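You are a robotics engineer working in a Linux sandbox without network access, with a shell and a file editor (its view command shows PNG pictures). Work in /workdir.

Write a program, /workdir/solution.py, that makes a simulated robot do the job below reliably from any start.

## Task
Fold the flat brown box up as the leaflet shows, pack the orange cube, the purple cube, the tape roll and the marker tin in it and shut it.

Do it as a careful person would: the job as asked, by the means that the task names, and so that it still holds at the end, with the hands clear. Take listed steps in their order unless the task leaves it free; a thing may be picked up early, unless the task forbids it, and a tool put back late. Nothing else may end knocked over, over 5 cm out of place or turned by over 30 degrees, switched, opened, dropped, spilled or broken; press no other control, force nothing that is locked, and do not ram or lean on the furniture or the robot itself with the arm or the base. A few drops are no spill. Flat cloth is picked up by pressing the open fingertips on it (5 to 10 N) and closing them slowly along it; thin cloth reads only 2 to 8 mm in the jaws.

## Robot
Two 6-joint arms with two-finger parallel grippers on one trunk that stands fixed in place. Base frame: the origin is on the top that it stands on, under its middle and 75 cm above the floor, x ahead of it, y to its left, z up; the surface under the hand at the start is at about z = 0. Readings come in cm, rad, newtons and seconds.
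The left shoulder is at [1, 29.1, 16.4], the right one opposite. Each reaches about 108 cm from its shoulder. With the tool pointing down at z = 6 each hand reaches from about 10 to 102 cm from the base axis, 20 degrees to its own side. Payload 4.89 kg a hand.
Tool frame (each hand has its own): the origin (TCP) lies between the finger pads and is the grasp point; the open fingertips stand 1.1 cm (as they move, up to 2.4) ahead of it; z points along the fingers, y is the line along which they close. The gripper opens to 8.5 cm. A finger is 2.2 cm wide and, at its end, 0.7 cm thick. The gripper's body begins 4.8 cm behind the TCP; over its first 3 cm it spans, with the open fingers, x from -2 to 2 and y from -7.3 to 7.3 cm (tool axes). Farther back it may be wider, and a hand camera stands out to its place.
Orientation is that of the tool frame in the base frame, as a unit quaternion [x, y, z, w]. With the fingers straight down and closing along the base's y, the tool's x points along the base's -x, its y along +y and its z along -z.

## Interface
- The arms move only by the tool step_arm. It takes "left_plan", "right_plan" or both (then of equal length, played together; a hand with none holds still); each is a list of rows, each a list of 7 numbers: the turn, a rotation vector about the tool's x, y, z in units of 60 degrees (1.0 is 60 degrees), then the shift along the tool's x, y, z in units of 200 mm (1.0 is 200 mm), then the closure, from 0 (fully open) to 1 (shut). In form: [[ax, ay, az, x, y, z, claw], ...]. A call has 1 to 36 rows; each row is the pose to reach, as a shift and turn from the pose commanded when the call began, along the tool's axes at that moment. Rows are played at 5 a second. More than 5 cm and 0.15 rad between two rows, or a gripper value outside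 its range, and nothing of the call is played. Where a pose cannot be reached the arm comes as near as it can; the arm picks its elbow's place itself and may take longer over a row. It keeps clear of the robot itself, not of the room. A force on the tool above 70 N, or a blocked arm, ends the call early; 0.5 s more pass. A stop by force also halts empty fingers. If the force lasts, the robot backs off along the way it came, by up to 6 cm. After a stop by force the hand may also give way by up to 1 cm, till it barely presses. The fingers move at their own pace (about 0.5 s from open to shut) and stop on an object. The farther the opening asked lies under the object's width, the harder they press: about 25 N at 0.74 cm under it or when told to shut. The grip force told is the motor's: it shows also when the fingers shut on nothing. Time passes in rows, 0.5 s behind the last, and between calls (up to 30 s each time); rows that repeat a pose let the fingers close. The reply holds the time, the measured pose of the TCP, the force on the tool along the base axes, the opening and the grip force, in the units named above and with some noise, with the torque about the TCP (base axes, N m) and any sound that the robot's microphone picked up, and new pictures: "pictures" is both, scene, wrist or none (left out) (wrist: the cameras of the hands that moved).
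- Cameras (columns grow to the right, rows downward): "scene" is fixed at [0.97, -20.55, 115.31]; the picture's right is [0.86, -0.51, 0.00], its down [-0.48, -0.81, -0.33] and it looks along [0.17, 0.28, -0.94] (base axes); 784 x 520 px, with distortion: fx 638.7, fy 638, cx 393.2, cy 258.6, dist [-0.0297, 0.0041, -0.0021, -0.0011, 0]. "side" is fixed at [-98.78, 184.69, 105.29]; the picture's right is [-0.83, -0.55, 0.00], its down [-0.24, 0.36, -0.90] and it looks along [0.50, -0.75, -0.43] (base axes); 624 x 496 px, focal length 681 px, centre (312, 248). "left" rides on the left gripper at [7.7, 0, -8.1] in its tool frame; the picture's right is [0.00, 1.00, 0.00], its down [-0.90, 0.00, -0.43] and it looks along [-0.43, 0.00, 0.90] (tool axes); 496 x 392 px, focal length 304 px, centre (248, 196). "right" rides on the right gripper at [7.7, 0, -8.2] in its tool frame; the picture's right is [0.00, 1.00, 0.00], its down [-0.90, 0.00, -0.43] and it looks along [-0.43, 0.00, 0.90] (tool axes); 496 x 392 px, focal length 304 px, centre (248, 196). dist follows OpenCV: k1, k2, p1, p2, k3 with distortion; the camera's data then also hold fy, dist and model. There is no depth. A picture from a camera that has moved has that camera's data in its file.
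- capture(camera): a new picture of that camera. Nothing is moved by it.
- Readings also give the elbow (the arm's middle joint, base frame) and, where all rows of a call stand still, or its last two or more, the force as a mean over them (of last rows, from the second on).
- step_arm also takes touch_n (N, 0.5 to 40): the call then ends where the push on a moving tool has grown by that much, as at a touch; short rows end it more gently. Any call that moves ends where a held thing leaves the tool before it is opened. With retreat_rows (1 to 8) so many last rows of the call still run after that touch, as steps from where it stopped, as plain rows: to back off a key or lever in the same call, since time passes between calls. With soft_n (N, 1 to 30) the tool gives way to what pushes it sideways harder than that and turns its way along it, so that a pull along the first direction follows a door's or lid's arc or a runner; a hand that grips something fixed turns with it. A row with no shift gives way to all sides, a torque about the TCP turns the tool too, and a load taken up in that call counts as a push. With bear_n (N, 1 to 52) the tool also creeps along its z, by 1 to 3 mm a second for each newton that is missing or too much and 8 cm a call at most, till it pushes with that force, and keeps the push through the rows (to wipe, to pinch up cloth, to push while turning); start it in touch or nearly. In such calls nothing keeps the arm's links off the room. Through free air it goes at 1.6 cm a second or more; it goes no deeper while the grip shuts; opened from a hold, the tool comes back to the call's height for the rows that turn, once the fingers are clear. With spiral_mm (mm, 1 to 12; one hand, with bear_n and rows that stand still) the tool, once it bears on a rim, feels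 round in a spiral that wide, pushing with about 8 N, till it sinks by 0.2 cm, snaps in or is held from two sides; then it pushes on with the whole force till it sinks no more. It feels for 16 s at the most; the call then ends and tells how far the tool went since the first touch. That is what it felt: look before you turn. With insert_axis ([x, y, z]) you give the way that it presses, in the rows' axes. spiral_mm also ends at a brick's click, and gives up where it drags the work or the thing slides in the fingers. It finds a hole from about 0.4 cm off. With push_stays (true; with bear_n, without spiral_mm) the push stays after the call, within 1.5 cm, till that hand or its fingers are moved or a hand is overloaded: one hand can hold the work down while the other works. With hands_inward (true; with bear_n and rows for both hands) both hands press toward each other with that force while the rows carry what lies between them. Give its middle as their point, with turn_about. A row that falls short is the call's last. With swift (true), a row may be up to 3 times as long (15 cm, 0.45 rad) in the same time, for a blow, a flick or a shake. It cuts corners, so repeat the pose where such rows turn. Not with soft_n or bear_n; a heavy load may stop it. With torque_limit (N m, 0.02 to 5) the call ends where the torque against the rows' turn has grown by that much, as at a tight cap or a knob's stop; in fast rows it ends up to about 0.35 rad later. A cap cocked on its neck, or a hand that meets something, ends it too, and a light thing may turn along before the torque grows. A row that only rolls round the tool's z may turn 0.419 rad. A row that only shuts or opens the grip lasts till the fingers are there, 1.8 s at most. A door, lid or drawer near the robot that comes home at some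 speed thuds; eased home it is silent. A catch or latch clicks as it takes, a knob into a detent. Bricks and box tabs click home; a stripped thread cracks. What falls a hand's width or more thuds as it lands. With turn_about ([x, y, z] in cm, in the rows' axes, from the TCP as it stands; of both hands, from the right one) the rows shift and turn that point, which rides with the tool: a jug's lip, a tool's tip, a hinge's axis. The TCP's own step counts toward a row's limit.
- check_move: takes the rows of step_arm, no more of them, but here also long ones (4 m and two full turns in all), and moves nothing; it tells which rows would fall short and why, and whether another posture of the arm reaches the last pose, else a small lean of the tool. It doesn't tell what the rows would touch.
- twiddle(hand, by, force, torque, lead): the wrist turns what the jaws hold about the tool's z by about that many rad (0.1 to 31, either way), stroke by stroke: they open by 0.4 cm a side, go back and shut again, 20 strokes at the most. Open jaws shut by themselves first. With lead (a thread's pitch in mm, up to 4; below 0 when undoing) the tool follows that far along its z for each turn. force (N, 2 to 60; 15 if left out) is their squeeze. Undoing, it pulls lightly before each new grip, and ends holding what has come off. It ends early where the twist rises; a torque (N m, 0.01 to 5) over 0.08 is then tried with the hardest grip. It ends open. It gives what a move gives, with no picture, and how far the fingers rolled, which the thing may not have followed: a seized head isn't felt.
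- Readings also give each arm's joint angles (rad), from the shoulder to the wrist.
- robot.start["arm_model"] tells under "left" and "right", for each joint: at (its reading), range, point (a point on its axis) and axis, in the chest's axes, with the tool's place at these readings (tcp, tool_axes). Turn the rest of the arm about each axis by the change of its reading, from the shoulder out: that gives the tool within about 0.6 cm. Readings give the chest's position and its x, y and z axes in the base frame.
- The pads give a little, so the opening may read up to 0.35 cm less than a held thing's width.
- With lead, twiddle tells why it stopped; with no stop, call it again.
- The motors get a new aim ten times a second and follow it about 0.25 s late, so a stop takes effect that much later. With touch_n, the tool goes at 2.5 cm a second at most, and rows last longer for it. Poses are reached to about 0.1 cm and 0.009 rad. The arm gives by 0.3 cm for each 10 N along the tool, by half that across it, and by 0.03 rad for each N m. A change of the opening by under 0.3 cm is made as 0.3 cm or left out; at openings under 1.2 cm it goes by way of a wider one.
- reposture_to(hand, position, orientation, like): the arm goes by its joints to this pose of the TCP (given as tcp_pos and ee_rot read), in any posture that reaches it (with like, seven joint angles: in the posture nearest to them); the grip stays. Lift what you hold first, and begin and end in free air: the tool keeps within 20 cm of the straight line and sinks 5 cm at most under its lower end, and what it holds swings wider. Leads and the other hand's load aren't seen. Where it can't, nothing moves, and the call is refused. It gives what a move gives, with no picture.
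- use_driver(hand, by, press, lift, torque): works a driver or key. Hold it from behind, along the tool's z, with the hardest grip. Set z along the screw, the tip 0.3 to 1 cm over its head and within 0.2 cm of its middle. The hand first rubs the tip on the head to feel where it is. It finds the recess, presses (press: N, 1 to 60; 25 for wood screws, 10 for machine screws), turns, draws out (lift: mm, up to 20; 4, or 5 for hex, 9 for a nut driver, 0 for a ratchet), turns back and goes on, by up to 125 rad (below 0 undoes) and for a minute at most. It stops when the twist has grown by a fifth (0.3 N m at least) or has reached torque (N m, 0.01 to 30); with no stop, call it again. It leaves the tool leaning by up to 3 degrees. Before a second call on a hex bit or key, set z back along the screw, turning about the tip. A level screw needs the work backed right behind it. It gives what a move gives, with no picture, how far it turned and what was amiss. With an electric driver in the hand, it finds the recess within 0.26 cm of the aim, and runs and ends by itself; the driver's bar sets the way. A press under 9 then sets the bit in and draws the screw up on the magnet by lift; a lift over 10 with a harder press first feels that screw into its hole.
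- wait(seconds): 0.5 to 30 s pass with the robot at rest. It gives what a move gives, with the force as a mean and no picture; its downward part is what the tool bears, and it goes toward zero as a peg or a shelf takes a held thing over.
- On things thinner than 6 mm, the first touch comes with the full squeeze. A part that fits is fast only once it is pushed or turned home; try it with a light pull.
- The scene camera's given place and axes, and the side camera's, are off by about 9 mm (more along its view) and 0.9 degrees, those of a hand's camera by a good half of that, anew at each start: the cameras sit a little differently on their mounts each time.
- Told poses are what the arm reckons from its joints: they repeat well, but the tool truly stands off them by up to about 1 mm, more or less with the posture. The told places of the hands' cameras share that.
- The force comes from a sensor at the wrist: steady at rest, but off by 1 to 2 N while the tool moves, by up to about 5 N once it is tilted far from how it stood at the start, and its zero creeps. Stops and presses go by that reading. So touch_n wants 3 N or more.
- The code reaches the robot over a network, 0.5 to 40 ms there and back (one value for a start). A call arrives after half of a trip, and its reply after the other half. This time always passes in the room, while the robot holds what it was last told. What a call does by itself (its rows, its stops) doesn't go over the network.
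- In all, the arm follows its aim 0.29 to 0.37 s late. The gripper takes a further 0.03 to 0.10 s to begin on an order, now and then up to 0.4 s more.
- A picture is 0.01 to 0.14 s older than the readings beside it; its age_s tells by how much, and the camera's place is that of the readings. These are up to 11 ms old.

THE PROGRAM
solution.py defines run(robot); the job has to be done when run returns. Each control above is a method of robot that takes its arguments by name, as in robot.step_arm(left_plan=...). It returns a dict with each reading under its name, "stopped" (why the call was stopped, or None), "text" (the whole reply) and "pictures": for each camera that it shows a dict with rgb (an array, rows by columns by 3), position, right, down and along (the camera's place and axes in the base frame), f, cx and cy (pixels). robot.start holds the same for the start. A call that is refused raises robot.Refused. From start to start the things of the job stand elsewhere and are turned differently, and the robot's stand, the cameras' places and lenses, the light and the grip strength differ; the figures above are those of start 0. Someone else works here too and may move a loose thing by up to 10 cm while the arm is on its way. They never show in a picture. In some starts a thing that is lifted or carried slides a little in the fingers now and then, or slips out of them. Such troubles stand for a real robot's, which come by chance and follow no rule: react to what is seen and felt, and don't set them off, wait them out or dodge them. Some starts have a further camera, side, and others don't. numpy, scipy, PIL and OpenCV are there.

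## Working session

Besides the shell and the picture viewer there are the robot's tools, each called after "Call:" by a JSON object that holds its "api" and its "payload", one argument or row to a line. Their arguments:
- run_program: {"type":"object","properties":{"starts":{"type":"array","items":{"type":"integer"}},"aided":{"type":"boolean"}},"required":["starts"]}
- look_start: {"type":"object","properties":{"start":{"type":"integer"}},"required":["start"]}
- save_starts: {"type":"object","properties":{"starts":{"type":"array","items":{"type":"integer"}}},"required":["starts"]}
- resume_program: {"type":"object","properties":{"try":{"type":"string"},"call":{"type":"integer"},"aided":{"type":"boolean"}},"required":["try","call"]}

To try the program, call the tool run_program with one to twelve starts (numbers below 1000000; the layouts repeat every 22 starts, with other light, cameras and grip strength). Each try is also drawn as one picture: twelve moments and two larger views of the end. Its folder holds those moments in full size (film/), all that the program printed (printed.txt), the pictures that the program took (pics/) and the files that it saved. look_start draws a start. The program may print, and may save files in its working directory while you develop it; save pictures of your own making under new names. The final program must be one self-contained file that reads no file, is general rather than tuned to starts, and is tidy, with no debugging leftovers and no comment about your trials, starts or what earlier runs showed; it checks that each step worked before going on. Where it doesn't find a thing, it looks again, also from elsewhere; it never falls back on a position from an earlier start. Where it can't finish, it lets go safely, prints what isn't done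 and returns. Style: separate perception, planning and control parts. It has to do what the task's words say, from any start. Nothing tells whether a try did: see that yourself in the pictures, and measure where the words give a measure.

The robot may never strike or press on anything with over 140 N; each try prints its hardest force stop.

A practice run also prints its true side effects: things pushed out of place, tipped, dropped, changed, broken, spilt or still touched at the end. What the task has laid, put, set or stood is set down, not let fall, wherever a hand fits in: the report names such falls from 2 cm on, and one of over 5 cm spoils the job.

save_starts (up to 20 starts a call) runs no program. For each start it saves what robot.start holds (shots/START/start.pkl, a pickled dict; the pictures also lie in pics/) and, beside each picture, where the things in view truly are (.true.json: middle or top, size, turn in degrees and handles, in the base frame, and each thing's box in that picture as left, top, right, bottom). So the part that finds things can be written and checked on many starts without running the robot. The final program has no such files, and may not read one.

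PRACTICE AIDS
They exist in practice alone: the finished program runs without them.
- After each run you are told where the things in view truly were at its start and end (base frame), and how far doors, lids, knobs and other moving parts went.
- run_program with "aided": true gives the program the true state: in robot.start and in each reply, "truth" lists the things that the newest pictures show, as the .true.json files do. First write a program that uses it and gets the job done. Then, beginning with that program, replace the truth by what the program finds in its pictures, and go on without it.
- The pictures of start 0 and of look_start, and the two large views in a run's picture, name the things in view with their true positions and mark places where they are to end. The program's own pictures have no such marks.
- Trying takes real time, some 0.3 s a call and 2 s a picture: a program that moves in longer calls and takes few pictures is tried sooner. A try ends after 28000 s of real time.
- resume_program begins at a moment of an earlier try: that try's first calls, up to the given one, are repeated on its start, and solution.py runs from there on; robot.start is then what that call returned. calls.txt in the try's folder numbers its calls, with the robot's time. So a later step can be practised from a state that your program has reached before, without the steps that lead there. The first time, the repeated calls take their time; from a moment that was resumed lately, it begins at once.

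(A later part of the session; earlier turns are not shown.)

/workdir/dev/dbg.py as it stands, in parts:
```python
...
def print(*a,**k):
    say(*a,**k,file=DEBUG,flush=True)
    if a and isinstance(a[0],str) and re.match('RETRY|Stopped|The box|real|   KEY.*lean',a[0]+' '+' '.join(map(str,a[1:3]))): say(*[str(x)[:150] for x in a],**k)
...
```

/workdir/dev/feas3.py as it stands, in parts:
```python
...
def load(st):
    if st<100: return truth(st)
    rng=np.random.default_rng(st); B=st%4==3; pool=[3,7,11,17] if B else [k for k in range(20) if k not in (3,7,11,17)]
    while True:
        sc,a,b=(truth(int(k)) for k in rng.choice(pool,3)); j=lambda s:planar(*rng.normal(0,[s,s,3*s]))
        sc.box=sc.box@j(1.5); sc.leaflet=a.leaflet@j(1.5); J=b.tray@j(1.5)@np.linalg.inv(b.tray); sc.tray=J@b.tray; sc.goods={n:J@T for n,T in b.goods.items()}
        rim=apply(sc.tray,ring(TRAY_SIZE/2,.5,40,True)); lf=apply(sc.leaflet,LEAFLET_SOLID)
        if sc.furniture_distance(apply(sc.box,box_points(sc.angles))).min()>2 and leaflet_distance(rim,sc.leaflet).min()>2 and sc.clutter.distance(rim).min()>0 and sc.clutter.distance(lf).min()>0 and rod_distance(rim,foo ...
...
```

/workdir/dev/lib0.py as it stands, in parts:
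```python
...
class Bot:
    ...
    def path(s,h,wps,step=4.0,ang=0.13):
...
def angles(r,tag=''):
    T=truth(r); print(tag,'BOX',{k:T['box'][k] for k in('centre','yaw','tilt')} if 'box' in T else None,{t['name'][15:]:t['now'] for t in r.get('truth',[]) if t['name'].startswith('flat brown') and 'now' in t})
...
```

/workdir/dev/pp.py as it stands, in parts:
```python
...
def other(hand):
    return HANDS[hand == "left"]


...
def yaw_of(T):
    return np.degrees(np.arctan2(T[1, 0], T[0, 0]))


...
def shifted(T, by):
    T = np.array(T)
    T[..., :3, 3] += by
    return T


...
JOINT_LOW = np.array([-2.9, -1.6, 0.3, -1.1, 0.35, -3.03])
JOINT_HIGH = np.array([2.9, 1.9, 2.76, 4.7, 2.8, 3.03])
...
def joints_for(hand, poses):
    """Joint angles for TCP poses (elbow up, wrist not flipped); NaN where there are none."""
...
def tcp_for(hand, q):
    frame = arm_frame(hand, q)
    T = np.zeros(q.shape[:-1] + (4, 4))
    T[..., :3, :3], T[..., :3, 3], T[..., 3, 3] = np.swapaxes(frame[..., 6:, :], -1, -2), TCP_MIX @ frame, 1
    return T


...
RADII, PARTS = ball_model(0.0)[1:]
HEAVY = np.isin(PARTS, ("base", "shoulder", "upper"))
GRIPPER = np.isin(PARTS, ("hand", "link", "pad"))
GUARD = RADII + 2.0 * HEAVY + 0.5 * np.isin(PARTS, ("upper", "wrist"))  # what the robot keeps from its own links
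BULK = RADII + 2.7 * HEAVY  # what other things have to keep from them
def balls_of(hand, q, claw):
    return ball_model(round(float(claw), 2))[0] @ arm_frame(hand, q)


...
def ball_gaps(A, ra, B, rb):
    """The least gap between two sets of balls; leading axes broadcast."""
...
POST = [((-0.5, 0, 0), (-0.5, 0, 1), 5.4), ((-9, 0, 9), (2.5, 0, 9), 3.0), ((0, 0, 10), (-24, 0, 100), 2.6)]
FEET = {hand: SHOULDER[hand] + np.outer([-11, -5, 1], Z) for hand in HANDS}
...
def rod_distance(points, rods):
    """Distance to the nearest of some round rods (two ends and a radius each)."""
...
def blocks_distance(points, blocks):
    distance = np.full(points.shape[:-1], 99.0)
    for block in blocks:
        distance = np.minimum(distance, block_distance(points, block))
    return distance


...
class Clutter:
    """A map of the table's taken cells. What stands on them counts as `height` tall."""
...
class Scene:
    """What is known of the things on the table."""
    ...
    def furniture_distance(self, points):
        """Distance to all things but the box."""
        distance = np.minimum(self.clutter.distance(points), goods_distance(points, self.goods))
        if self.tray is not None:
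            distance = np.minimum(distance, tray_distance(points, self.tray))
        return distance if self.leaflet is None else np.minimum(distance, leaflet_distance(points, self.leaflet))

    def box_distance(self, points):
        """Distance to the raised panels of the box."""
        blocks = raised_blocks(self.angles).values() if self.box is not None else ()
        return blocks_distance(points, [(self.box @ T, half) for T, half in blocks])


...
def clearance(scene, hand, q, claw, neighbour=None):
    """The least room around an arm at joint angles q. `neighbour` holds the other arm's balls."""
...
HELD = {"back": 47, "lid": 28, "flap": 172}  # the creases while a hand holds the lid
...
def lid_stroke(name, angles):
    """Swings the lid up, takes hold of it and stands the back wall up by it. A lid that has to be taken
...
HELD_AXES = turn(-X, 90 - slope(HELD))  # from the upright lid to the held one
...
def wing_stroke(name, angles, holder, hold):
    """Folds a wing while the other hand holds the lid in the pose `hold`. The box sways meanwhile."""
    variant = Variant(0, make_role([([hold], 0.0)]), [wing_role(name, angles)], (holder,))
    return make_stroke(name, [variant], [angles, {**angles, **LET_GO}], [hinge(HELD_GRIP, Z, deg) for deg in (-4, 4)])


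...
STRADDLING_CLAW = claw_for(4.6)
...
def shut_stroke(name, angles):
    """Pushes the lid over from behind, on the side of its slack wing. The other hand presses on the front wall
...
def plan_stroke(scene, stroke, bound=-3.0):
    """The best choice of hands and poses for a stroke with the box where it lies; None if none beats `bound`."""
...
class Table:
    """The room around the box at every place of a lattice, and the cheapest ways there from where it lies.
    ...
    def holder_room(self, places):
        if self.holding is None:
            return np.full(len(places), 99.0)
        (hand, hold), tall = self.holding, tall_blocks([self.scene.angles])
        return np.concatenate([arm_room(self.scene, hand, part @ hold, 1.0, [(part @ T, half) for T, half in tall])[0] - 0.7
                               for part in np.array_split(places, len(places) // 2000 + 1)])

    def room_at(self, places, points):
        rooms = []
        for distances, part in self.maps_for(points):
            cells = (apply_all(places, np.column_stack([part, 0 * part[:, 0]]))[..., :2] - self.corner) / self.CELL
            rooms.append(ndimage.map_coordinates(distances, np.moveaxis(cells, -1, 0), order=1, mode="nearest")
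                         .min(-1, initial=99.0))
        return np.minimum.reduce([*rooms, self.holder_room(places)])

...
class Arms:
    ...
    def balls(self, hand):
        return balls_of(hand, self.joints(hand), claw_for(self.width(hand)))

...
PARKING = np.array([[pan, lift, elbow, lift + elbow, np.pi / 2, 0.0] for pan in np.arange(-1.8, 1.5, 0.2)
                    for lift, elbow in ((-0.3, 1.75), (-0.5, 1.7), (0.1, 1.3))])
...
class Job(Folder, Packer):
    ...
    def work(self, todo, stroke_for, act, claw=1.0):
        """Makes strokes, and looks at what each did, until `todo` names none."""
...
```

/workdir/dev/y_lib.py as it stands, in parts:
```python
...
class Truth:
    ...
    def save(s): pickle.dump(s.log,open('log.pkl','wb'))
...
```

```bash
cd /workdir; sed -n '/^slack/,$p' runs/106_start15/debug.txt | grep -v "pattern\|  edge\|press" | cut -c1-230 | head -90
```

```text
slack left wing
  move to [ 6. 15.] 75.0 for right wing 1.0
   confirm 1.0 1.0 17.5 0.09 0.0
      T confirm_box err=(-0.1, -0.2, 0, 0)
   view left 0.72 0
   fit 1.0 0.99 143.5 {}
     = find_box True call 295 log 55 ([5.9, 15.1], 75)
      T find_box err=(0.0, 0.0, 0, 0)
plan right wing left 0.9 0.0 off 0 z [ 0.2 -0.2 -1. ] t 733
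   confirm 0.94 0.99 96.0 0.12 0.2
      T confirm_box err=(-0.1, 0.1, 0, 0)
   pin [ 0.1 -3.1  0.7] [ 0.   0.4 -0.9] [-1.7 -5.3 39.9]
   bears True [-0.04 -0.27 -1.06]
   on [-0.  30.5 -0.5] F [1.6 2.1 2.3] w 6.53 call 309
      T on err=(-0.1, 0.1, 0, 0) flap=84.6 lid=-9.1
   ridden [ 0.1  3.5 17.2] F [ 0.7 -0.8  0.2] w 6.44 call 311
      T ridden err=(-0.2, 0.0, 0, 0) flap=57.8 lid=110.1
   grip 0.82 23.9
   pull 0.0 [-4.4  3.4 -1.8] 1.12
   back up [ 0.1  9.9 20.2] F [ 0.2  4.2 -4.9] w 1.12 call 326
      T back up err=(-0.1, 0.2, 0, 0) flap=168.4 lid=-3.2
   held [ 0.1 17.3 18.4] F [ 0.9 -1.5  0.9] w 0.82 call 330
      T held err=(-0.2, -0.1, 0, 0) flap=172.0 lid=26.6
wing left wing 1.2 0.3 t 813
       10 1.3 0.82 4.2       22 2.9 0.92 7.3       33 6.6 1.16 7.9       44 12.9 1.25 5.8       56 15.2 1.25 6.0       72 8.0 0.92 5.4       90 0.0 0.82 7.4       144 0.0 0.82 4.7   wing push 4.3
   wing [-6.7 14.  18.7] F [-5.9 -0.9 -0.9] w 0.0 call 344
      T wing Lwing=134.7 RBE=85.1 back=41.1 err=(-0.2, -0.8, 0, 0) lid=37.2
   KEY 346 right hand out of reach, approached as far as the arm can row 8 (row 8: the arm would meet the robot's body; short by 0.9 cm and 0.0 rad)
STOP out of reach [ 1.97 -0.35  2.2   1.62  1.82  0.19] [ 1.83 -0.05  2.34  2.97  1.99  2.62]
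RETRY the right hand did not reach its pose
   KEY 350 right hand out of reach, approached as far as the arm can row 1 (row 1: the arm would meet the robot's body; short by 1.2 cm and 0.0 rad)
STOP out of reach [ 1.97 -0.39  1.86  1.26  1.81  0.18] [ 1.83 -0.06  2.34  2.95  1.99  2.62]
   view left 0.81 0
   fit 1.0 0.97 126.0 {'back': 43, 'lid': 21, 'flap': 104}
     = find_box True call 352 log 63 ([5.0, 15.4], 75)
      T find_box Lwing=78.9 back=43.2 err=(0.1, -0.2, 0, 0) flap=104.1 lid=21.4
  move to [16.  1.] 10.0 for right wing 2.2
   KEY 353 right hand out of reach, approached as far as the arm can row 3 (row 3: the arm would meet the robot's body; short by 1.4 cm and 0.122 rad)
STOP out of reach [ 1.96 -0.46  1.73  1.14  1.86  0.41] [ 1.77 -0.03  2.28  2.83  1.93  2.42]
   confirm 0.99 0.97 34.5 0.23 0.1
      T confirm_box err=(-0.1, -0.1, 0, 0)
   view right 0.81 0
   fit 0.99 0.97 112.0 {}
     = find_box True call 363 log 65 ([16.0, 1.2], 10)
      T find_box err=(0.1, 0.0, 0, 0) inner=98.1 lid=17.2 rim=81.0
plan right wing left 2.2 1.3 off 0 z [ 0.3 -0.2 -0.9] t 935
   confirm 0.99 0.99 84.0 0.1 0.1
      T confirm_box err=(0.1, -0.0, 0, 0)
   pin [ 0.1 -5.4  0.3] [ 0.  0. -1.] [-2.6 -1.8 39.1]
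   bears False [ 0.   -0.6  -0.15]
   on [-0.  18.4 19.3] F [2.  1.1 0.3] w 6.47 call 376
      T on err=(0.0, -0.0, 0, 0) lid=22.0
   ridden [-0.   9.5 23.6] F [2.5 0.3 0.2] w 6.47 call 378
      T ridden err=(0.0, -0.0, 0, 0) lid=35.0
   grip 0.56 26.3
   height [ 0.23 -1.14  2.24] [1.3 0.3 3.1]
   pull 0.0 [-0.2  3.5 -0.8] 0.89
   back up [-0.   9.4 22.3] F [ 0.5  2.4 -4.1] w 0.89 call 394
      T back up err=(0.0, 0.1, 0, 0) flap=164.3 lid=12.0
   held [-0.  17.5 20.3] F [ 1.6 -0.1  0.9] w 0.56 call 398
      T held err=(0.1, -0.0, 0, 0) flap=172.0 lid=33.2
RETRY there is no place with room for the right wing
   view left 0.24 2
   fit 1.0 0.96 97.5 {'back': 33, 'lid': 33, 'flap': 102}
     = find_box True call 406 log 72 ([16.0, 0.9], 10)
      T find_box RBE=83.5 back=33.1 err=(0.2, -0.3, 0, 0) flap=104.2
plan right wing left 2.2 1.3 off 0 z [ 0.3 -0.2 -0.9] t 1026
   confirm 1.0 0.99 70.5 0.27 0.1
      T confirm_box err=(0.1, -0.0, 0, 0)
   pin [ 0.  -5.4  0.3] [ 0.  0. -1.] [-2.8 -1.9 39. ]
   bears False [-0.   -0.6  -0.15]
   on [-0.  18.4 18.9] F [2.2 0.7 0.6] w 6.47 call 419
      T on err=(-0.0, -0.0, 0, 0)
   ridden [-0.  10.2 23. ] F [2.2 0.7 0.5] w 6.47 call 421
      T ridden err=(-0.0, -0.0, 0, 0) lid=46.4
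   grip 0.53 26.9
   height [ 0.12 -1.    2.59] [1.2 1.4 2.9]
   pull 0.0 [-2.7  3.2 -1.7] 0.79
   back up [ 0.   9.3 22.6] F [-0.3  2.5 -5. ] w 0.79 call 437
      T back up err=(-0.0, -0.0, 0, 0) flap=163.0 lid=16.2
   held [ 0.  17.6 20.7] F [1.9 0.3 0.5] w 0.53 call 441
      T held err=(0.1, -0.1, 1, 0) flap=172.0 lid=33.5
RETRY there is no place with room for the right wing
   view left 0.8 0
   fit 1.0 0.96 93.0 {'back': 29, 'lid': 34, 'flap': 103}
     = find_box True call 447 log 79 ([16.0, 1.0], 10)
      T find_box err=(0.1, -0.2, 1, 0) flap=104.2
plan right wing left 1.8 0.9 off 0 z [ 0.3 -0.2 -0.9] t 1107
   confirm 0.99 0.98 67.5 0.24 0.2
      T confirm_box err=(0.0, -0.0, 1, 0) lid=35.1
```

```bash
cd /workdir; sed -n '/^slack/,$p' runs/106_start8/debug.txt | grep -v "pattern\|  edge\|press" | cut -c1-230 | head -170
```

```text
slack right wing
  move to [ 28. -11.] 15.0 for right wing 3.0
   confirm 1.0 0.99 26.5 0.12 0.1
      T confirm_box err=(-0.1, -0.0, 0, 0)
   view right 0.76 0
   fit 1.0 0.98 157.0 {}
     = find_box True call 276 log 51 ([28.2, -11.0], 15)
      T find_box err=(0.1, 0.0, 0, 0)
plan right wing left 2.9 1.3 off 2 z [-0.3 -0.2 -0.9] t 686
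   confirm 0.99 0.99 84.0 0.06 0.2
      T confirm_box err=(0.1, -0.0, 0, 0)
   pin [-5.  -4.   0.4] [-0.1  0.1 -1. ] [-4.3  0.2 40.7]
   bears True [-0.   -0.01  0.45]
   on [ 2.  30.7  1.1] F [-0.1  1.7  1.3] w 6.51 call 288
      T on err=(0.1, -0.0, 0, 0) flap=79.6
   ridden [ 2.1  3.4 17.1] F [ 0.7 -0.7  1.2] w 6.49 call 290
      T ridden err=(0.1, -0.0, 0, 0) flap=58.0 lid=111.5
STOP stopped in row 5 (left hand): the held thing left the tool; the commanded pose is now the measured one [ 0.6  -0.03  2.01  1.75  1.3  -2.31] [ 0.36 -0.1   2.58  2.35  1.42 -1.49]
   grip 0.88 21.3
   pull 0.0 [-1.2  6.3  4.2] 1.28
   pull 0.25 [ 0.8  6.3 -1.2] 1.28
   pull 0.5 [ 1.3  5.4 -3.8] 1.24
   back up [ 2.   9.7 20.5] F [ 3.2  4.8 -4.7] w 1.2 call 308
      T back up LBE=90.1 err=(0.0, 0.2, 0, 1) flap=170.5 lid=-4.1
   held [ 2.  17.1 18.5] F [-0.2 -1.7  0.9] w 0.88 call 312
      T held err=(-0.0, -0.3, -1, 0) lid=26.1
  move to [ 45. -17.] 85.0 for left wing 2.1
wing left wing 2.1 2.1 t 784
       10 1.3 0.88 2.6       22 2.9 0.92 4.8       33 5.0 1.01 7.4       44 7.4 1.11 8.5       56 10.0 1.15 10.0       72 5.8 0.97 8.4       90 0.0 0.88 7.7       155 0.0 0.84 5.6   wing [-7.4 14.5 18.6] F [-5.4 -2.5  0. ] w 0.0 c
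      T wing LBE=86.0 Lwing=143.3 RBE=86.0 back=46.4 err=(-0.4, -0.5, -1, 0) lid=29.6
   deeper False 0.84 9.4
   wing push 9.1
   wing [-7.1 15.1 18.5] F [-8.2 -5.4  1.4] w 0.0 call 330
      T wing Lwing=148.6 err=(-0.0, -0.5, 1, 0)
RETRY there is no place with room for the right wing
   view left 0.81 0
   fit 1.0 0.97 125.0 {'back': 44, 'lid': 19, 'flap': 110}
     = find_box True call 337 log 60 ([44.6, -16.9], 85)
      T find_box Lwing=88.8 back=43.0 err=(-0.0, -0.1, 0, 0) flap=104.1 lid=20.6
plan right wing right 2.1 1.5 off 0 z [ 0.  -0.2 -1. ] t 859
   confirm 0.93 0.99 109.5 0.04 0.3
      T confirm_box err=(-0.1, -0.1, 0, 0)
   KEY 342 the left forearm leant on something, up to 5 N 
   KEY 343 the left forearm leant on something, up to 17 N 
   KEY 344 the left forearm leant on something, up to 16 N 
   KEY 345 the left forearm leant on something, up to 12 N 
   pin [-0.2 -3.1  0.6] [ 0.3  0.3 -0.9] [-4.3  1.  41.4]
   KEY 346 the left forearm leant on something, up to 4 N 
   bears False [-0.   -0.6  -0.15]
   on [-0.  18.6 19.2] F [-0.6 -0.1  0.2] w 6.4 call 350
      T on err=(-0.1, 0.0, 0, 0)
   ridden [-0.   9.4 23.7] F [-0.5 -0.4 -0.1] w 6.4 call 352
      T ridden back=56.9 err=(-0.1, 0.0, 0, 0) lid=34.6
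   KEY 354 the left forearm leant on something, up to 5 N 
   grip 0.53 26.1
   height [ 1.16 -0.14  2.22] [-0.5  0.3  3.6]
   pull 0.0 [-1.9  1.4 -2.3] 0.8
   back up [-0.   9.4 22.3] F [-0.3  1.3 -6.4] w 0.76 call 368
      T back up back=78.9 err=(-0.1, 0.0, 0, 0) flap=163.2 lid=15.0
   held [ 0.  17.6 20.4] F [-0.6 -1.2 -0.4] w 0.48 call 372
      T held err=(-0.2, -0.1, 0, 0) flap=172.0 lid=32.2
wing right wing 2.2 1.6 t 937
       10 1.3 0.53 4.5       22 3.9 0.67 5.6       33 8.9 0.97 6.4       44 16.8 1.15 6.4       56 21.4 1.2 7.7       72 11.8 0.84 6.8       90 0.0 0.48 7.4       144 0.0 0.48 5.4   wing push 4.6
   wing [ 7.  14.2 18.6] F [ 3.  -1.9  1.5] w 0.0 call 385
      T wing Rwing=139.8 back=38.5 err=(0.9, 0.2, 0, 2) lid=37.6
   view right 0.76 0
   fit 1.0 0.95 133.5 {'back': 31, 'lid': 30, 'flap': 104}
     = find_box True call 391 log 68 ([44.8, -17.3], 84)
      T find_box LBE=83.5 RBE=83.5 Rwing=82.1 back=30.1 err=(-0.1, -0.3, 0, 0) flap=104.2 lid=31.8
pack orange cube right 2.2 1.5 t 978
   took orange cube 3.4 26.1 [ 0.  -0.2  1.1]
   KEY 400 heard thud
   SOUND 400 heard: thud
STOP stopped in row 17 (right hand): the held thing left the tool; the commanded pose is now the measured one [ 0.56 -0.01  1.94  1.95  1.21 -1.92] [0.32 0.04 2.13 2.21 1.77 1.24]
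RETRY the right hand's move ended early (stopped in row 17 (right hand): the held thing left the tool; the commanded pose is now the measured one)
   view right 0.84 0
pack purple cube left 2.3 2.3 t 1012
   took purple cube 3.4 25.8 [-0.1 -1.7  0.5]
   confirm 0.99 0.99 60.5 0.14 0.1
      T confirm_box err=(-0.2, -0.2, 0, 0)
   put purple cube [3.77 3.75 0.43] 3.4 [-0.5 -1.3  0.7]
  move to [ 40. -17.] 85.0 for tape roll 1.6
   confirm 1.0 0.91 27.0 0.03 0.3
      T confirm_box err=(-0.1, -0.2, 0, 0)
   view left 0.78 0
   fit 1.0 0.95 128.0 {}
     = find_box True call 427 log 75 ([39.9, -17.1], 85)
      T find_box err=(-0.1, -0.1, 0, 0)
pack tape roll left 1.6 1.6 t 1064
   took tape roll 5.08 26.2 [ 0.1 -1.6  0.5]
   confirm 1.0 0.94 25.0 0.15 0.0
      T confirm_box err=(0.0, -0.0, 0, 0)
   put tape roll [-3.84 -3.52  0.26] 5.08 [-0.7 -1.1  0.7]
pack marker tin left 2.4 1.6 t 1097
RETRY the left hand has no free way to its work
   view right 0.83 0
pack marker tin left 2.4 1.6 t 1126
   took marker tin 4.87 25.9 [-0.5 -1.1 -0.2]
   confirm 0.07 0.72 20.5 0.07 0.0
     = confirm_box False call 453 log 81 ([39.8, -17.0], 85)
      T confirm_box back=13.2 err=(-1.7, 6.6, -6, 0) lid=20.4
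   view right 0.55 0
   fit 1.0 0.95 113.0 {}
     = find_box True call 455 log 82 ([46.5, -15.2], 91)
      T find_box err=(-0.1, -0.1, 0, 0)
   put marker tin [ 3.98 -3.82  0.45] 4.87 [-0.7 -1.2  0.8]
   view left 0.85 0
  move to [ 38. -18.] 50.0 for shut 1.5
   confirm 1.0 0.75 27.5 0.04 0.0
      T confirm_box err=(-0.1, -0.1, 0, 0)
   view left 0.78 0
   fit 1.0 0.9 125.0 {}
     = find_box True call 474 log 86 ([37.9, -17.9], 50)
      T find_box err=(-0.1, -0.2, 0, 0)
plan shut left 1.5 0.9 off 6.0 z [-0.3 -0.3 -0.9] t 1194
   confirm 0.54 0.36 114.5 0.4 1.3
     = confirm_box False call 478 log 88 ([37.9, -17.9], 50)
      T confirm_box Rwing=76.7 err=(0.1, 0.4, 3, 0) lid=14.9
   view right 0.78 0
   fit 0.83 0.83 107.5 {}
     = find_box True call 480 log 89 ([37.9, -18.3], 47)
      T find_box back=5.4 err=(-0.2, 0.1, 0, 0)
plan shut left 1.5 0.6 off 6.0 z [-0.3 -0.4 -0.9] t 1209
   confirm 0.5 0.3 130.0 0.21 1.1
     = confirm_box False call 484 log 91 ([37.9, -18.3], 47)
      T confirm_box err=(-0.4, 0.1, 2, 0)
   view right 0.77 0
   fit 0.75 0.81 128.5 {}
     = find_box True call 486 log 92 ([38.2, -18.2], 44)
      T find_box err=(-0.1, -0.1, -1, 0)
  move to [ 37. -18.] 45.0 for shut 1.5
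   confirm 1.0 0.81 31.0 0.12 0.3
      T confirm_box err=(-0.2, -0.1, 0, 0)
   view left 0.79 0
   fit 0.74 0.78 112.5 {}
     = find_box False call 496 log 94 ([37.0, -18.0], 45)
      T find_box err=(-0.0, -0.1, 0, 0)
   view right 0.77 0
   fit 1.0 0.9 229.5 {}
     = find_box True call 498 log 95 ([37.0, -18.1], 45)
      T find_box err=(-0.1, -0.1, 0, 0)
plan shut left 1.5 0.9 off 6.0 z [-0.3 -0.3 -0.9] t 1248
   confirm 0.71 0.36 103.0 0.06 0.0
      T confirm_box err=(-0.1, -0.1, 0, 0)
   pin [ 6.1 -9.7  5.3] [ 0.   0.4 -0.9] [-3.7 -0.2 33.9]
   push [ 8.1 14.7  1.9] F [-1.3 -1.1 -0.3] w 4.6 call 507
      T push back=7.8 err=(-0.1, -0.1, 0, 0) lid=-1.9
   push [ 8.1 13.   3. ] F [-1.8 -0.9 -0.2] w 4.6 call 509
      T push err=(-0.1, -0.1, 0, 0)
   push [ 8.2 11.7  3.3] F [-1.5 -0.6 -0.5] w 4.6 call 511
      T push err=(-0.1, -0.1, 0, 0)
   push [ 8.2 11.1  3.4] F [-1.7 -0.3 -0.1] w 4.6 call 513
      T push RBE=86.2 err=(-0.1, -0.1, 0, 0)
   push [ 8.2 14.5  1.9] F [-1.6 -1.5 -0.1] w 4.6 call 516
      T push RBE=82.3 err=(-0.1, -0.1, 0, 0)
   push [ 8.2 14.4  4.4] F [-1.2 -1.5 -0.7] w 4.6 call 518
      T push err=(-0.1, -0.1, 0, 0)
   push [ 8.2 11.5  7.2] F [-1.5 -0.6 -0.5] w 4.6 call 520
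      T push err=(-0.1, -0.1, 0, 0)
   push [ 8.2 10.6  7.5] F [-1.8 -0.9 -0.8] w 4.6 call 522
      T push err=(-0.1, -0.1, 0, 0)
   push [8.2 8.2 8.3] F [-1.5 -1.1 -0.3] w 4.6 call 524
      T push err=(-0.1, -0.1, 0, 0)
   push [8.1 5.3 8.5] F [-1.3 -0.9 -0.3] w 4.6 call 526
      T push err=(-0.1, -0.1, 0, 0)
   push [8.2 4.3 8.6] F [-1.8 -0.9 -0.4] w 4.6 call 528
      T push err=(-0.1, -0.1, 0, 0)
   push [8.2 6.  7.6] F [-0.9 -1.6  0.2] w 4.6 call 530
      T push err=(-0.1, -0.1, 0, 0)
   push [8.2 4.9 7.2] F [-1.3 -1.1  0. ] w 4.6 call 535
```

```bash
cd /workdir; ls shots/9/pics start0/pics; cat dev/res.py; cat dev/t_state.py; ls runs/106_start9 runs/106_start9/film; python3 -c "
from PIL import Image
a=Image.open('start0/pics/000_side.png'); b=Image.open('shots/9/pics/000_scene.png')
c=Image.new('RGB',(a.width+b.width,max(a.height,b.height))); c.paste(a,(0,0)); c.paste(b,(a.width,0)); c.save('view/out.png')"
```

```text
shots/9/pics:
000_left.json
000_left.png
000_left.true.json
000_right.json
000_right.png
000_right.true.json
000_scene.json
000_scene.png
000_scene.true.json
000_side.json
000_side.png
000_side.true.json

start0/pics:
000_left.json
000_left.png
000_right.json
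000_right.png
000_scene.json
000_scene.png
000_side.json
000_side.png
import sys,pickle,base64,zlib,numpy as np
# res.py RUN IDX [SCRIPT] -> dev/state.py: restores the scene of that log entry and runs the remaining steps (or SCRIPT's go(job))
L=pickle.load(open(f'/workdir/runs/{sys.argv[1]}/log.pkl','rb')); e=L[int(sys.argv[2])]
st={k:e[k] for k in ('box','angles','leaflet','tray','goods','packed','mounts','neutral','clutter','claw','carrying')}
blob=base64.b64encode(zlib.compress(pickle.dumps(st))).decode()
extra=open(f'/workdir/dev/{sys.argv[3]}.py').read() if len(sys.argv)>3 else '''
def go(job):
    for step in (job.fold_body,job.fold_lid,job.pack,job.close):
        step()
    say('done')
'''
open('/workdir/dev/state.py','w').write(f'''
import base64,zlib
ST=pickle.loads(zlib.decompress(base64.b64decode("{blob}")))
{extra}
def _run(robot):
    robot.start={{**robot.start,**robot.wait(seconds=0.5)}}; robot.n+={e['call']}
    arms=Arms(robot); scene=Scene(ST['box'],{{**Scene().angles,**ST['angles']}},ST['leaflet'],ST['tray'],Clutter(ST['clutter'],9.0),ST['goods'],ST['packed'])
    eyes=Eyes(robot,arms,scene); eyes.mounts,eyes.neutral=ST['mounts'],ST['neutral']; arms.claw.update(ST['claw']); arms.carrying.update(ST['carrying'])
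    job=Job(arms,scene,eyes)
    try: go(job)
    except Failed as error:
        say('FAILED',error)
        with suppress(Failed): job.back_off()
''')
print('resume at call',e['call'],e['tag'])
def state(job,h,tag):
    arms=job.arms; d={}
    for cam in ('scene',h,other(h)):
        r=arms.robot.capture(camera=cam)
        d.update({short(t['name'][15:]):t.get('now') for t in r.get('truth') or [] if t['name'][15:] in('lid','back wall','left lid wing','right lid wing','left back ear','right back ear')})
        if 'back wall' in d and 'lid' in d: break
    print(tag,round(arms.reply['time_s']),job.tip(h).round(2),(job.scene.box[:3,:3].T@arms.force(h)).round(1),arms.reply.get('heard'),dict(sorted(d.items())))
runs/106_start9:
calls.pkl
calls.txt
debug.txt
film
film.png
log.pkl
pics
printed.txt
solution.py

runs/106_start9/film:
00_0s.png
01_43s.png
02_93s.png
03_132s.png
04_185s.png
05_266s.png
06_382s.png
07_545s.png
08_758s.png
09_888s.png
10_1044s.png
11_1178s.png
```

View /workdir/view/out.png

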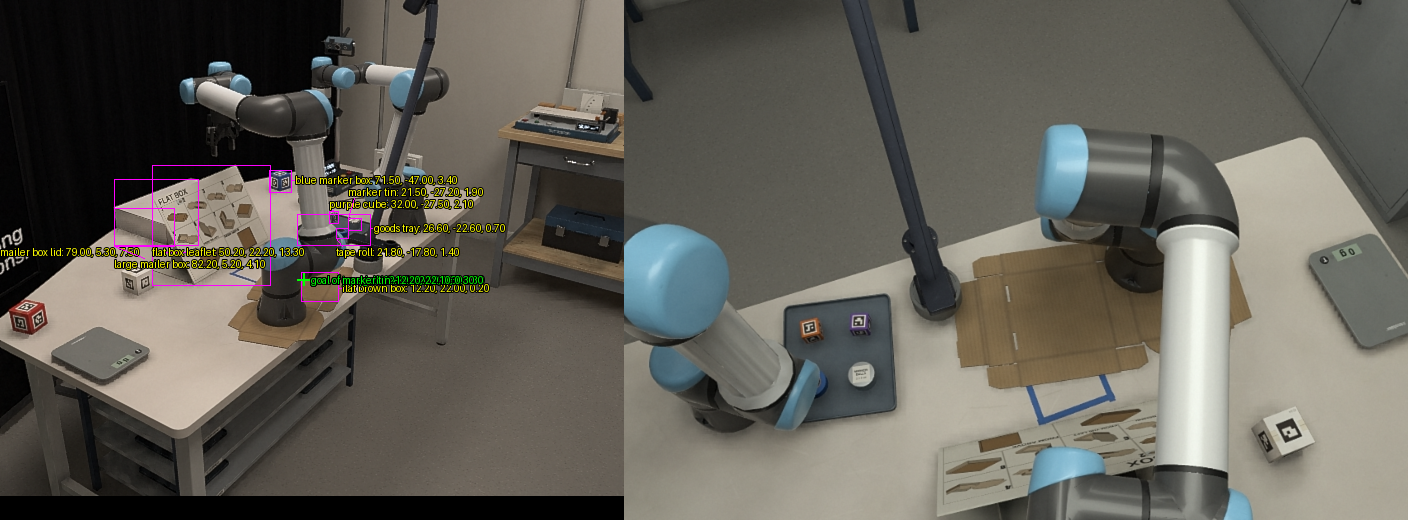

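```bash
cd /workdir; cat > /tmp/t.py <<'E'
import sys; sys.path.insert(0,'/workdir/dev')
from pp import *
import json
np.set_printoptions(precision=1,suppress=True,linewidth=200)
q=np.array([-0.69,0.06,1.34,1.43,1.55,0.13]); b=balls_of('right',q,0.6); print(b[PARTS=='wrist'])
c=json.load(open('start0/pics/000_side.json')); print(c)
P=np.array(c['position']); 
for px in ((340,45),(336,110),(333,170)):
    d=np.array(c['right'])*(px[0]-312)/681+np.array(c['down'])*(px[1]-248)/681+np.array(c['along'])
    print(px,[ (P+d*(y-P[1])/d[1]) for y in(-55,-65,-75,-85)])
print(np.array([tcp_for('right',p)[:3,3] for p in PARKING]).reshape(-1,9))
E
python3 /tmp/t.py; python3 -c "
from PIL import Image
a=Image.open('/workdir/start0/pics/000_side.png').crop((240,0,480,260)).resize((720,780),Image.LANCZOS); b=Image.open('/workdir/runs/106_start5/film/00_0s.png')
c=Image.new('RGB',(a.width+b.width,max(a.height,b.height))); c.paste(a,(0,0)); c.paste(b,(a.width,0)); c.save('/workdir/view/out.png')"
```

```text
[[ 36.9 -69.2  65.5]
 [ 39.5 -66.1  65.5]
 [ 42.  -63.   65.5]
 [ 44.6 -60.   65.5]
 [ 45.5 -57.2  65.5]
 [ 48.6 -59.8  65.6]
 [ 51.7 -62.3  65.7]
 [ 54.8 -64.9  65.8]
 [ 53.9 -64.2  67.8]
 [ 54.1 -64.3  61.8]]
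{'position': [-98.78, 184.69, 105.29], 'right': [-0.834, -0.5518, 0.0], 'down': [-0.2368, 0.3579, -0.9032], 'along': [0.4984, -0.7533, -0.4291], 'f': 681.4, 'cx': 312.0, 'cy': 248.0, 'age_s': 0.104}
(340, 45) [array([ 46.4, -55. ,  61.9]), array([ 52.5, -65. ,  60.1]), array([ 58.5, -75. ,  58.3]), array([ 64.6, -85. ,  56.4])]
(336, 110) [array([ 47.8, -55. ,  35.5]), array([ 53.9, -65. ,  32.6]), array([ 60.1, -75. ,  29.7]), array([ 66.2, -85. ,  26.8])]
(333, 170) [array([ 48.9, -55. ,   9.1]), array([ 55. , -65. ,   5.1]), array([ 61.2, -75. ,   1.1]), array([ 67.4, -85. ,  -3. ])]
[[ 10.8 -80.4  37.5  13.1 -70.5  43.7   7.  -96.5  41.2]
 [ 18.3 -78.7  37.5  18.6 -68.5  43.7  17.9 -95.2  41.2]
 [ 25.4 -75.5  37.5  23.7 -65.5  43.7  28.2 -91.8  41.2]
 [ 31.7 -71.   37.5  28.  -61.5  43.7  37.6 -86.4  41.2]
 [ 36.9 -65.4  37.5  31.4 -56.8  43.7  45.8 -79.3  41.2]
 [ 40.9 -58.7  37.5  33.8 -51.4  43.7  52.4 -70.6  41.2]
 [ 43.6 -51.5  37.5  35.2 -45.7  43.7  57.2 -60.8  41.2]
 [ 44.7 -43.8  37.5  35.3 -39.8  43.7  59.9 -50.2  41.2]
 [ 44.3 -36.1  37.5  34.3 -34.1  43.7  60.5 -39.4  41.2]
 [ 42.4 -28.6  37.5  32.2 -28.6  43.7  58.9 -28.6  41.2]
 [ 39.  -21.6  37.5  29.  -23.7  43.7  55.2 -18.4  41.2]
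 [ 34.3 -15.5  37.5  24.9 -19.5  43.7  49.5  -9.1  41.2]
 [ 28.4 -10.4  37.5  20.  -16.2  43.7  42.1  -1.1  41.2]
 [ 21.7  -6.6  37.5  14.6 -13.9  43.7  33.2   5.3  41.2]
 [ 14.4  -4.2  37.5   8.9 -12.7  43.7  23.3   9.7  41.2]
 [  6.7  -3.3  37.5   3.  -12.8  43.7  12.7  12.1  41.2]
 [ -1.   -3.9  37.5  -2.8 -13.9  43.7   1.8  12.4  41.2]]
```

View /workdir/view/out.png

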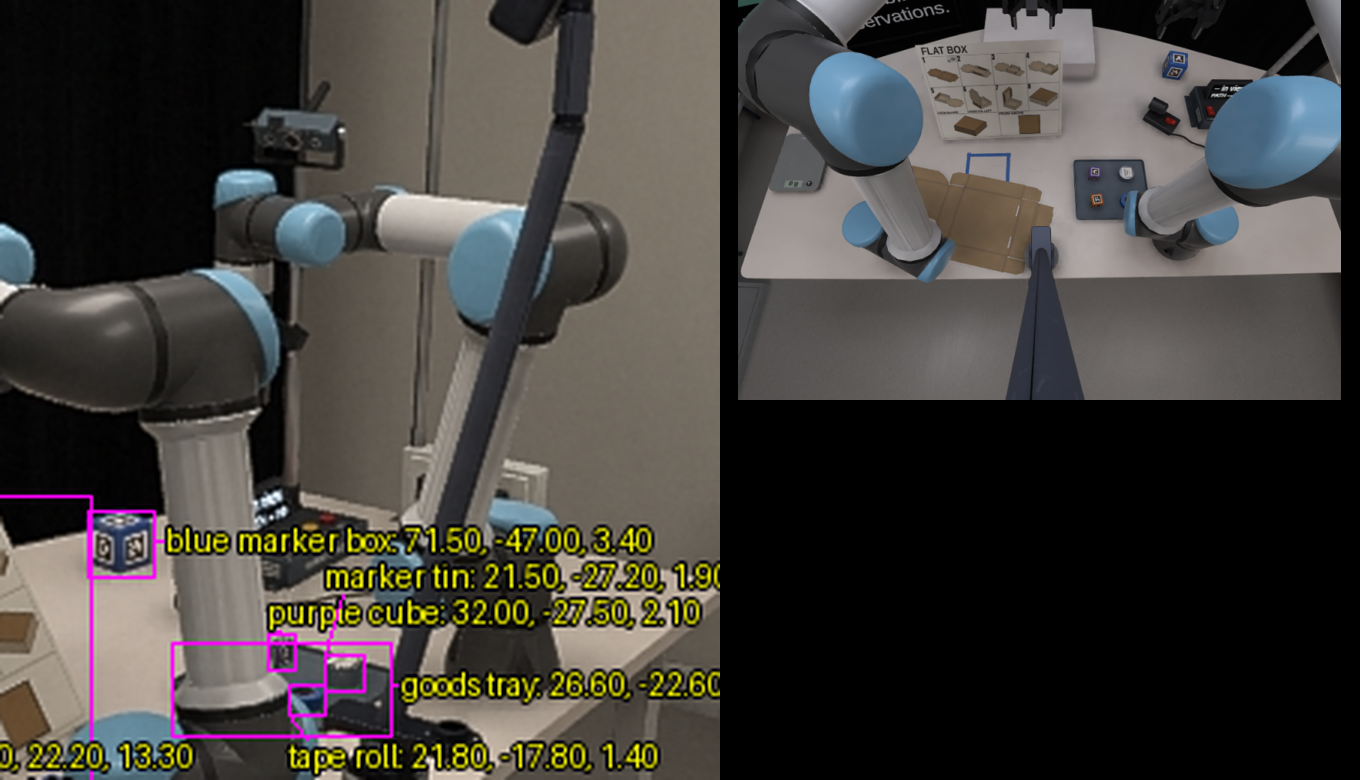

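```bash
cd /workdir; cat > dev/st.py <<'E'
import sys; sys.path.insert(0,'/workdir/dev')
from pp import *
import pickle,time
np.set_printoptions(precision=2,suppress=True,linewidth=200)
def entry(run,i):
    L=pickle.load(open(f'/workdir/runs/{run}/log.pkl','rb')); e=L[i]
    return Scene(e['box'],dict(e['angles']),e['leaflet'],e['tray'],Clutter(e['clutter'],9.0),e['goods'],e['packed']),e
def joints(e,h): return np.delete(e['reply'][h+'_joint angles'],2)
def parts(sc,hand,poses,claw,tall):
    q=joints_for(hand,poses); balls=balls_of(hand,q,claw)
    far, fore = GRIPPER | (PARTS == "wrist"), PARTS == "fore"
    d=dict(joint=np.minimum(q - JOINT_LOW, JOINT_HIGH - q).min(-1) / 0.015,
      self=ball_gaps(balls[..., far, :], RADII[far], balls[..., HEAVY, :], GUARD[HEAVY] + 0.8),
      fore=ball_gaps(balls[..., GRIPPER, :], RADII[GRIPPER], balls[..., fore, :], RADII[fore] + 0.5),
      foot=ball_gaps(balls[..., 6:, :], GUARD[6:], FEET[other(hand)], GUARD[:3]),
      post=(rod_distance(balls[..., 6:, :], POST) - RADII[6:]).min(-1) - 0.5,
      furn=(sc.furniture_distance(balls[..., 3:, :]) - RADII[3:]).min(-1),
      tall=(blocks_distance(balls[..., ~GRIPPER, :], tall) - BULK[~GRIPPER]).min(-1))
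    return {k:(round(float(v.min()),1),int(v.argmin())) for k,v in d.items() if v.min()<2.5},balls
E
cat > /tmp/t.py <<'E'
import sys; sys.path.insert(0,'/workdir/dev')
from st import *
for r in (0,1,2,9):
    sc,e=entry(f'106_start{r}',-1); p=plan_stroke(sc,shut_stroke('shut',sc.angles)); q=joints_for(p.hand,sc.box@p.work[0]); b=balls_of(p.hand,q,STRADDLING_CLAW)
    d=sc.box_distance(b)-BULK; print(r,p.hand,p.room,'clear',clearance(sc,p.hand,q,STRADDLING_CLAW),PARTS[d.argmin()],d.min(),sc.angles['back'],sc.angles['lid'])
sc,e=entry('106_start15',67); print(e['tag'],sc.box[:2,3],yaw_of(sc.box),sc.angles)
p=plan_stroke(sc,lid_stroke('right wing',sc.angles)); print(p.hand,p.room,p.score)
sc.angles.update(HELD)
for h in (0,2.3):
    hold=shifted(p.work[-1],h*HELD_AXES@Z); s=wing_stroke('right wing',sc.angles,p.hand,hold); t=Table(sc,(p.hand,hold)); pl=plan_stroke(sc,s)
    print(h,t.room_at(sc.box[None],s.points),t.holder_room(sc.box[None]),Table(sc).room_at(sc.box[None],s.points),Table(sc).room_at(sc.box[None],t.points),pl and (pl.room,pl.score))
E
OMP_NUM_THREADS=1 python3 /tmp/t.py
```

```text
0 left 1.4545671433731655 clear -5.676924769900423 shoulder -5.676924769900423 42.56607139276051 17.99425888184466
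1 left 1.368055339829221 clear -7.641510507471466 shoulder -7.641510507471466 40.84589182373124 20.80294278105793
2 left 1.3178491592407227 clear -6.921697641009006 shoulder -6.921697641009006 40.45125834226751 22.93930010626278
9 left 1.4209402068493902 clear -7.406391567201625 shoulder -7.406391567201625 37.94496583146384 20.68106334513053
confirm_box [16.04  1.17] 9.955632254164994 {'floor': 0.0, 'front': 90, 'rim': 90, 'inner': 90, 'back': np.float64(43.19872824878376), 'lid': np.float64(20.665314181719936), 'flap': 104, 'right side': 84, 'right front ear': 84, 'right back ear': 84, 'right wing': 0.0, 'left side': 84, 'left front ear': 84, 'left back ear': 84, 'left wing': np.int64(77)}
left 2.2173105486319837 1.3173105486319836
0 [-0.43] [6.82] [-0.43] [0.54] (np.float64(2.2173105486319837), np.float64(1.9173105486319837))
2.3 [-0.43] [7.61] [-0.43] [0.54] (np.float64(2.363101277649175), np.float64(2.0631012776491753))
```

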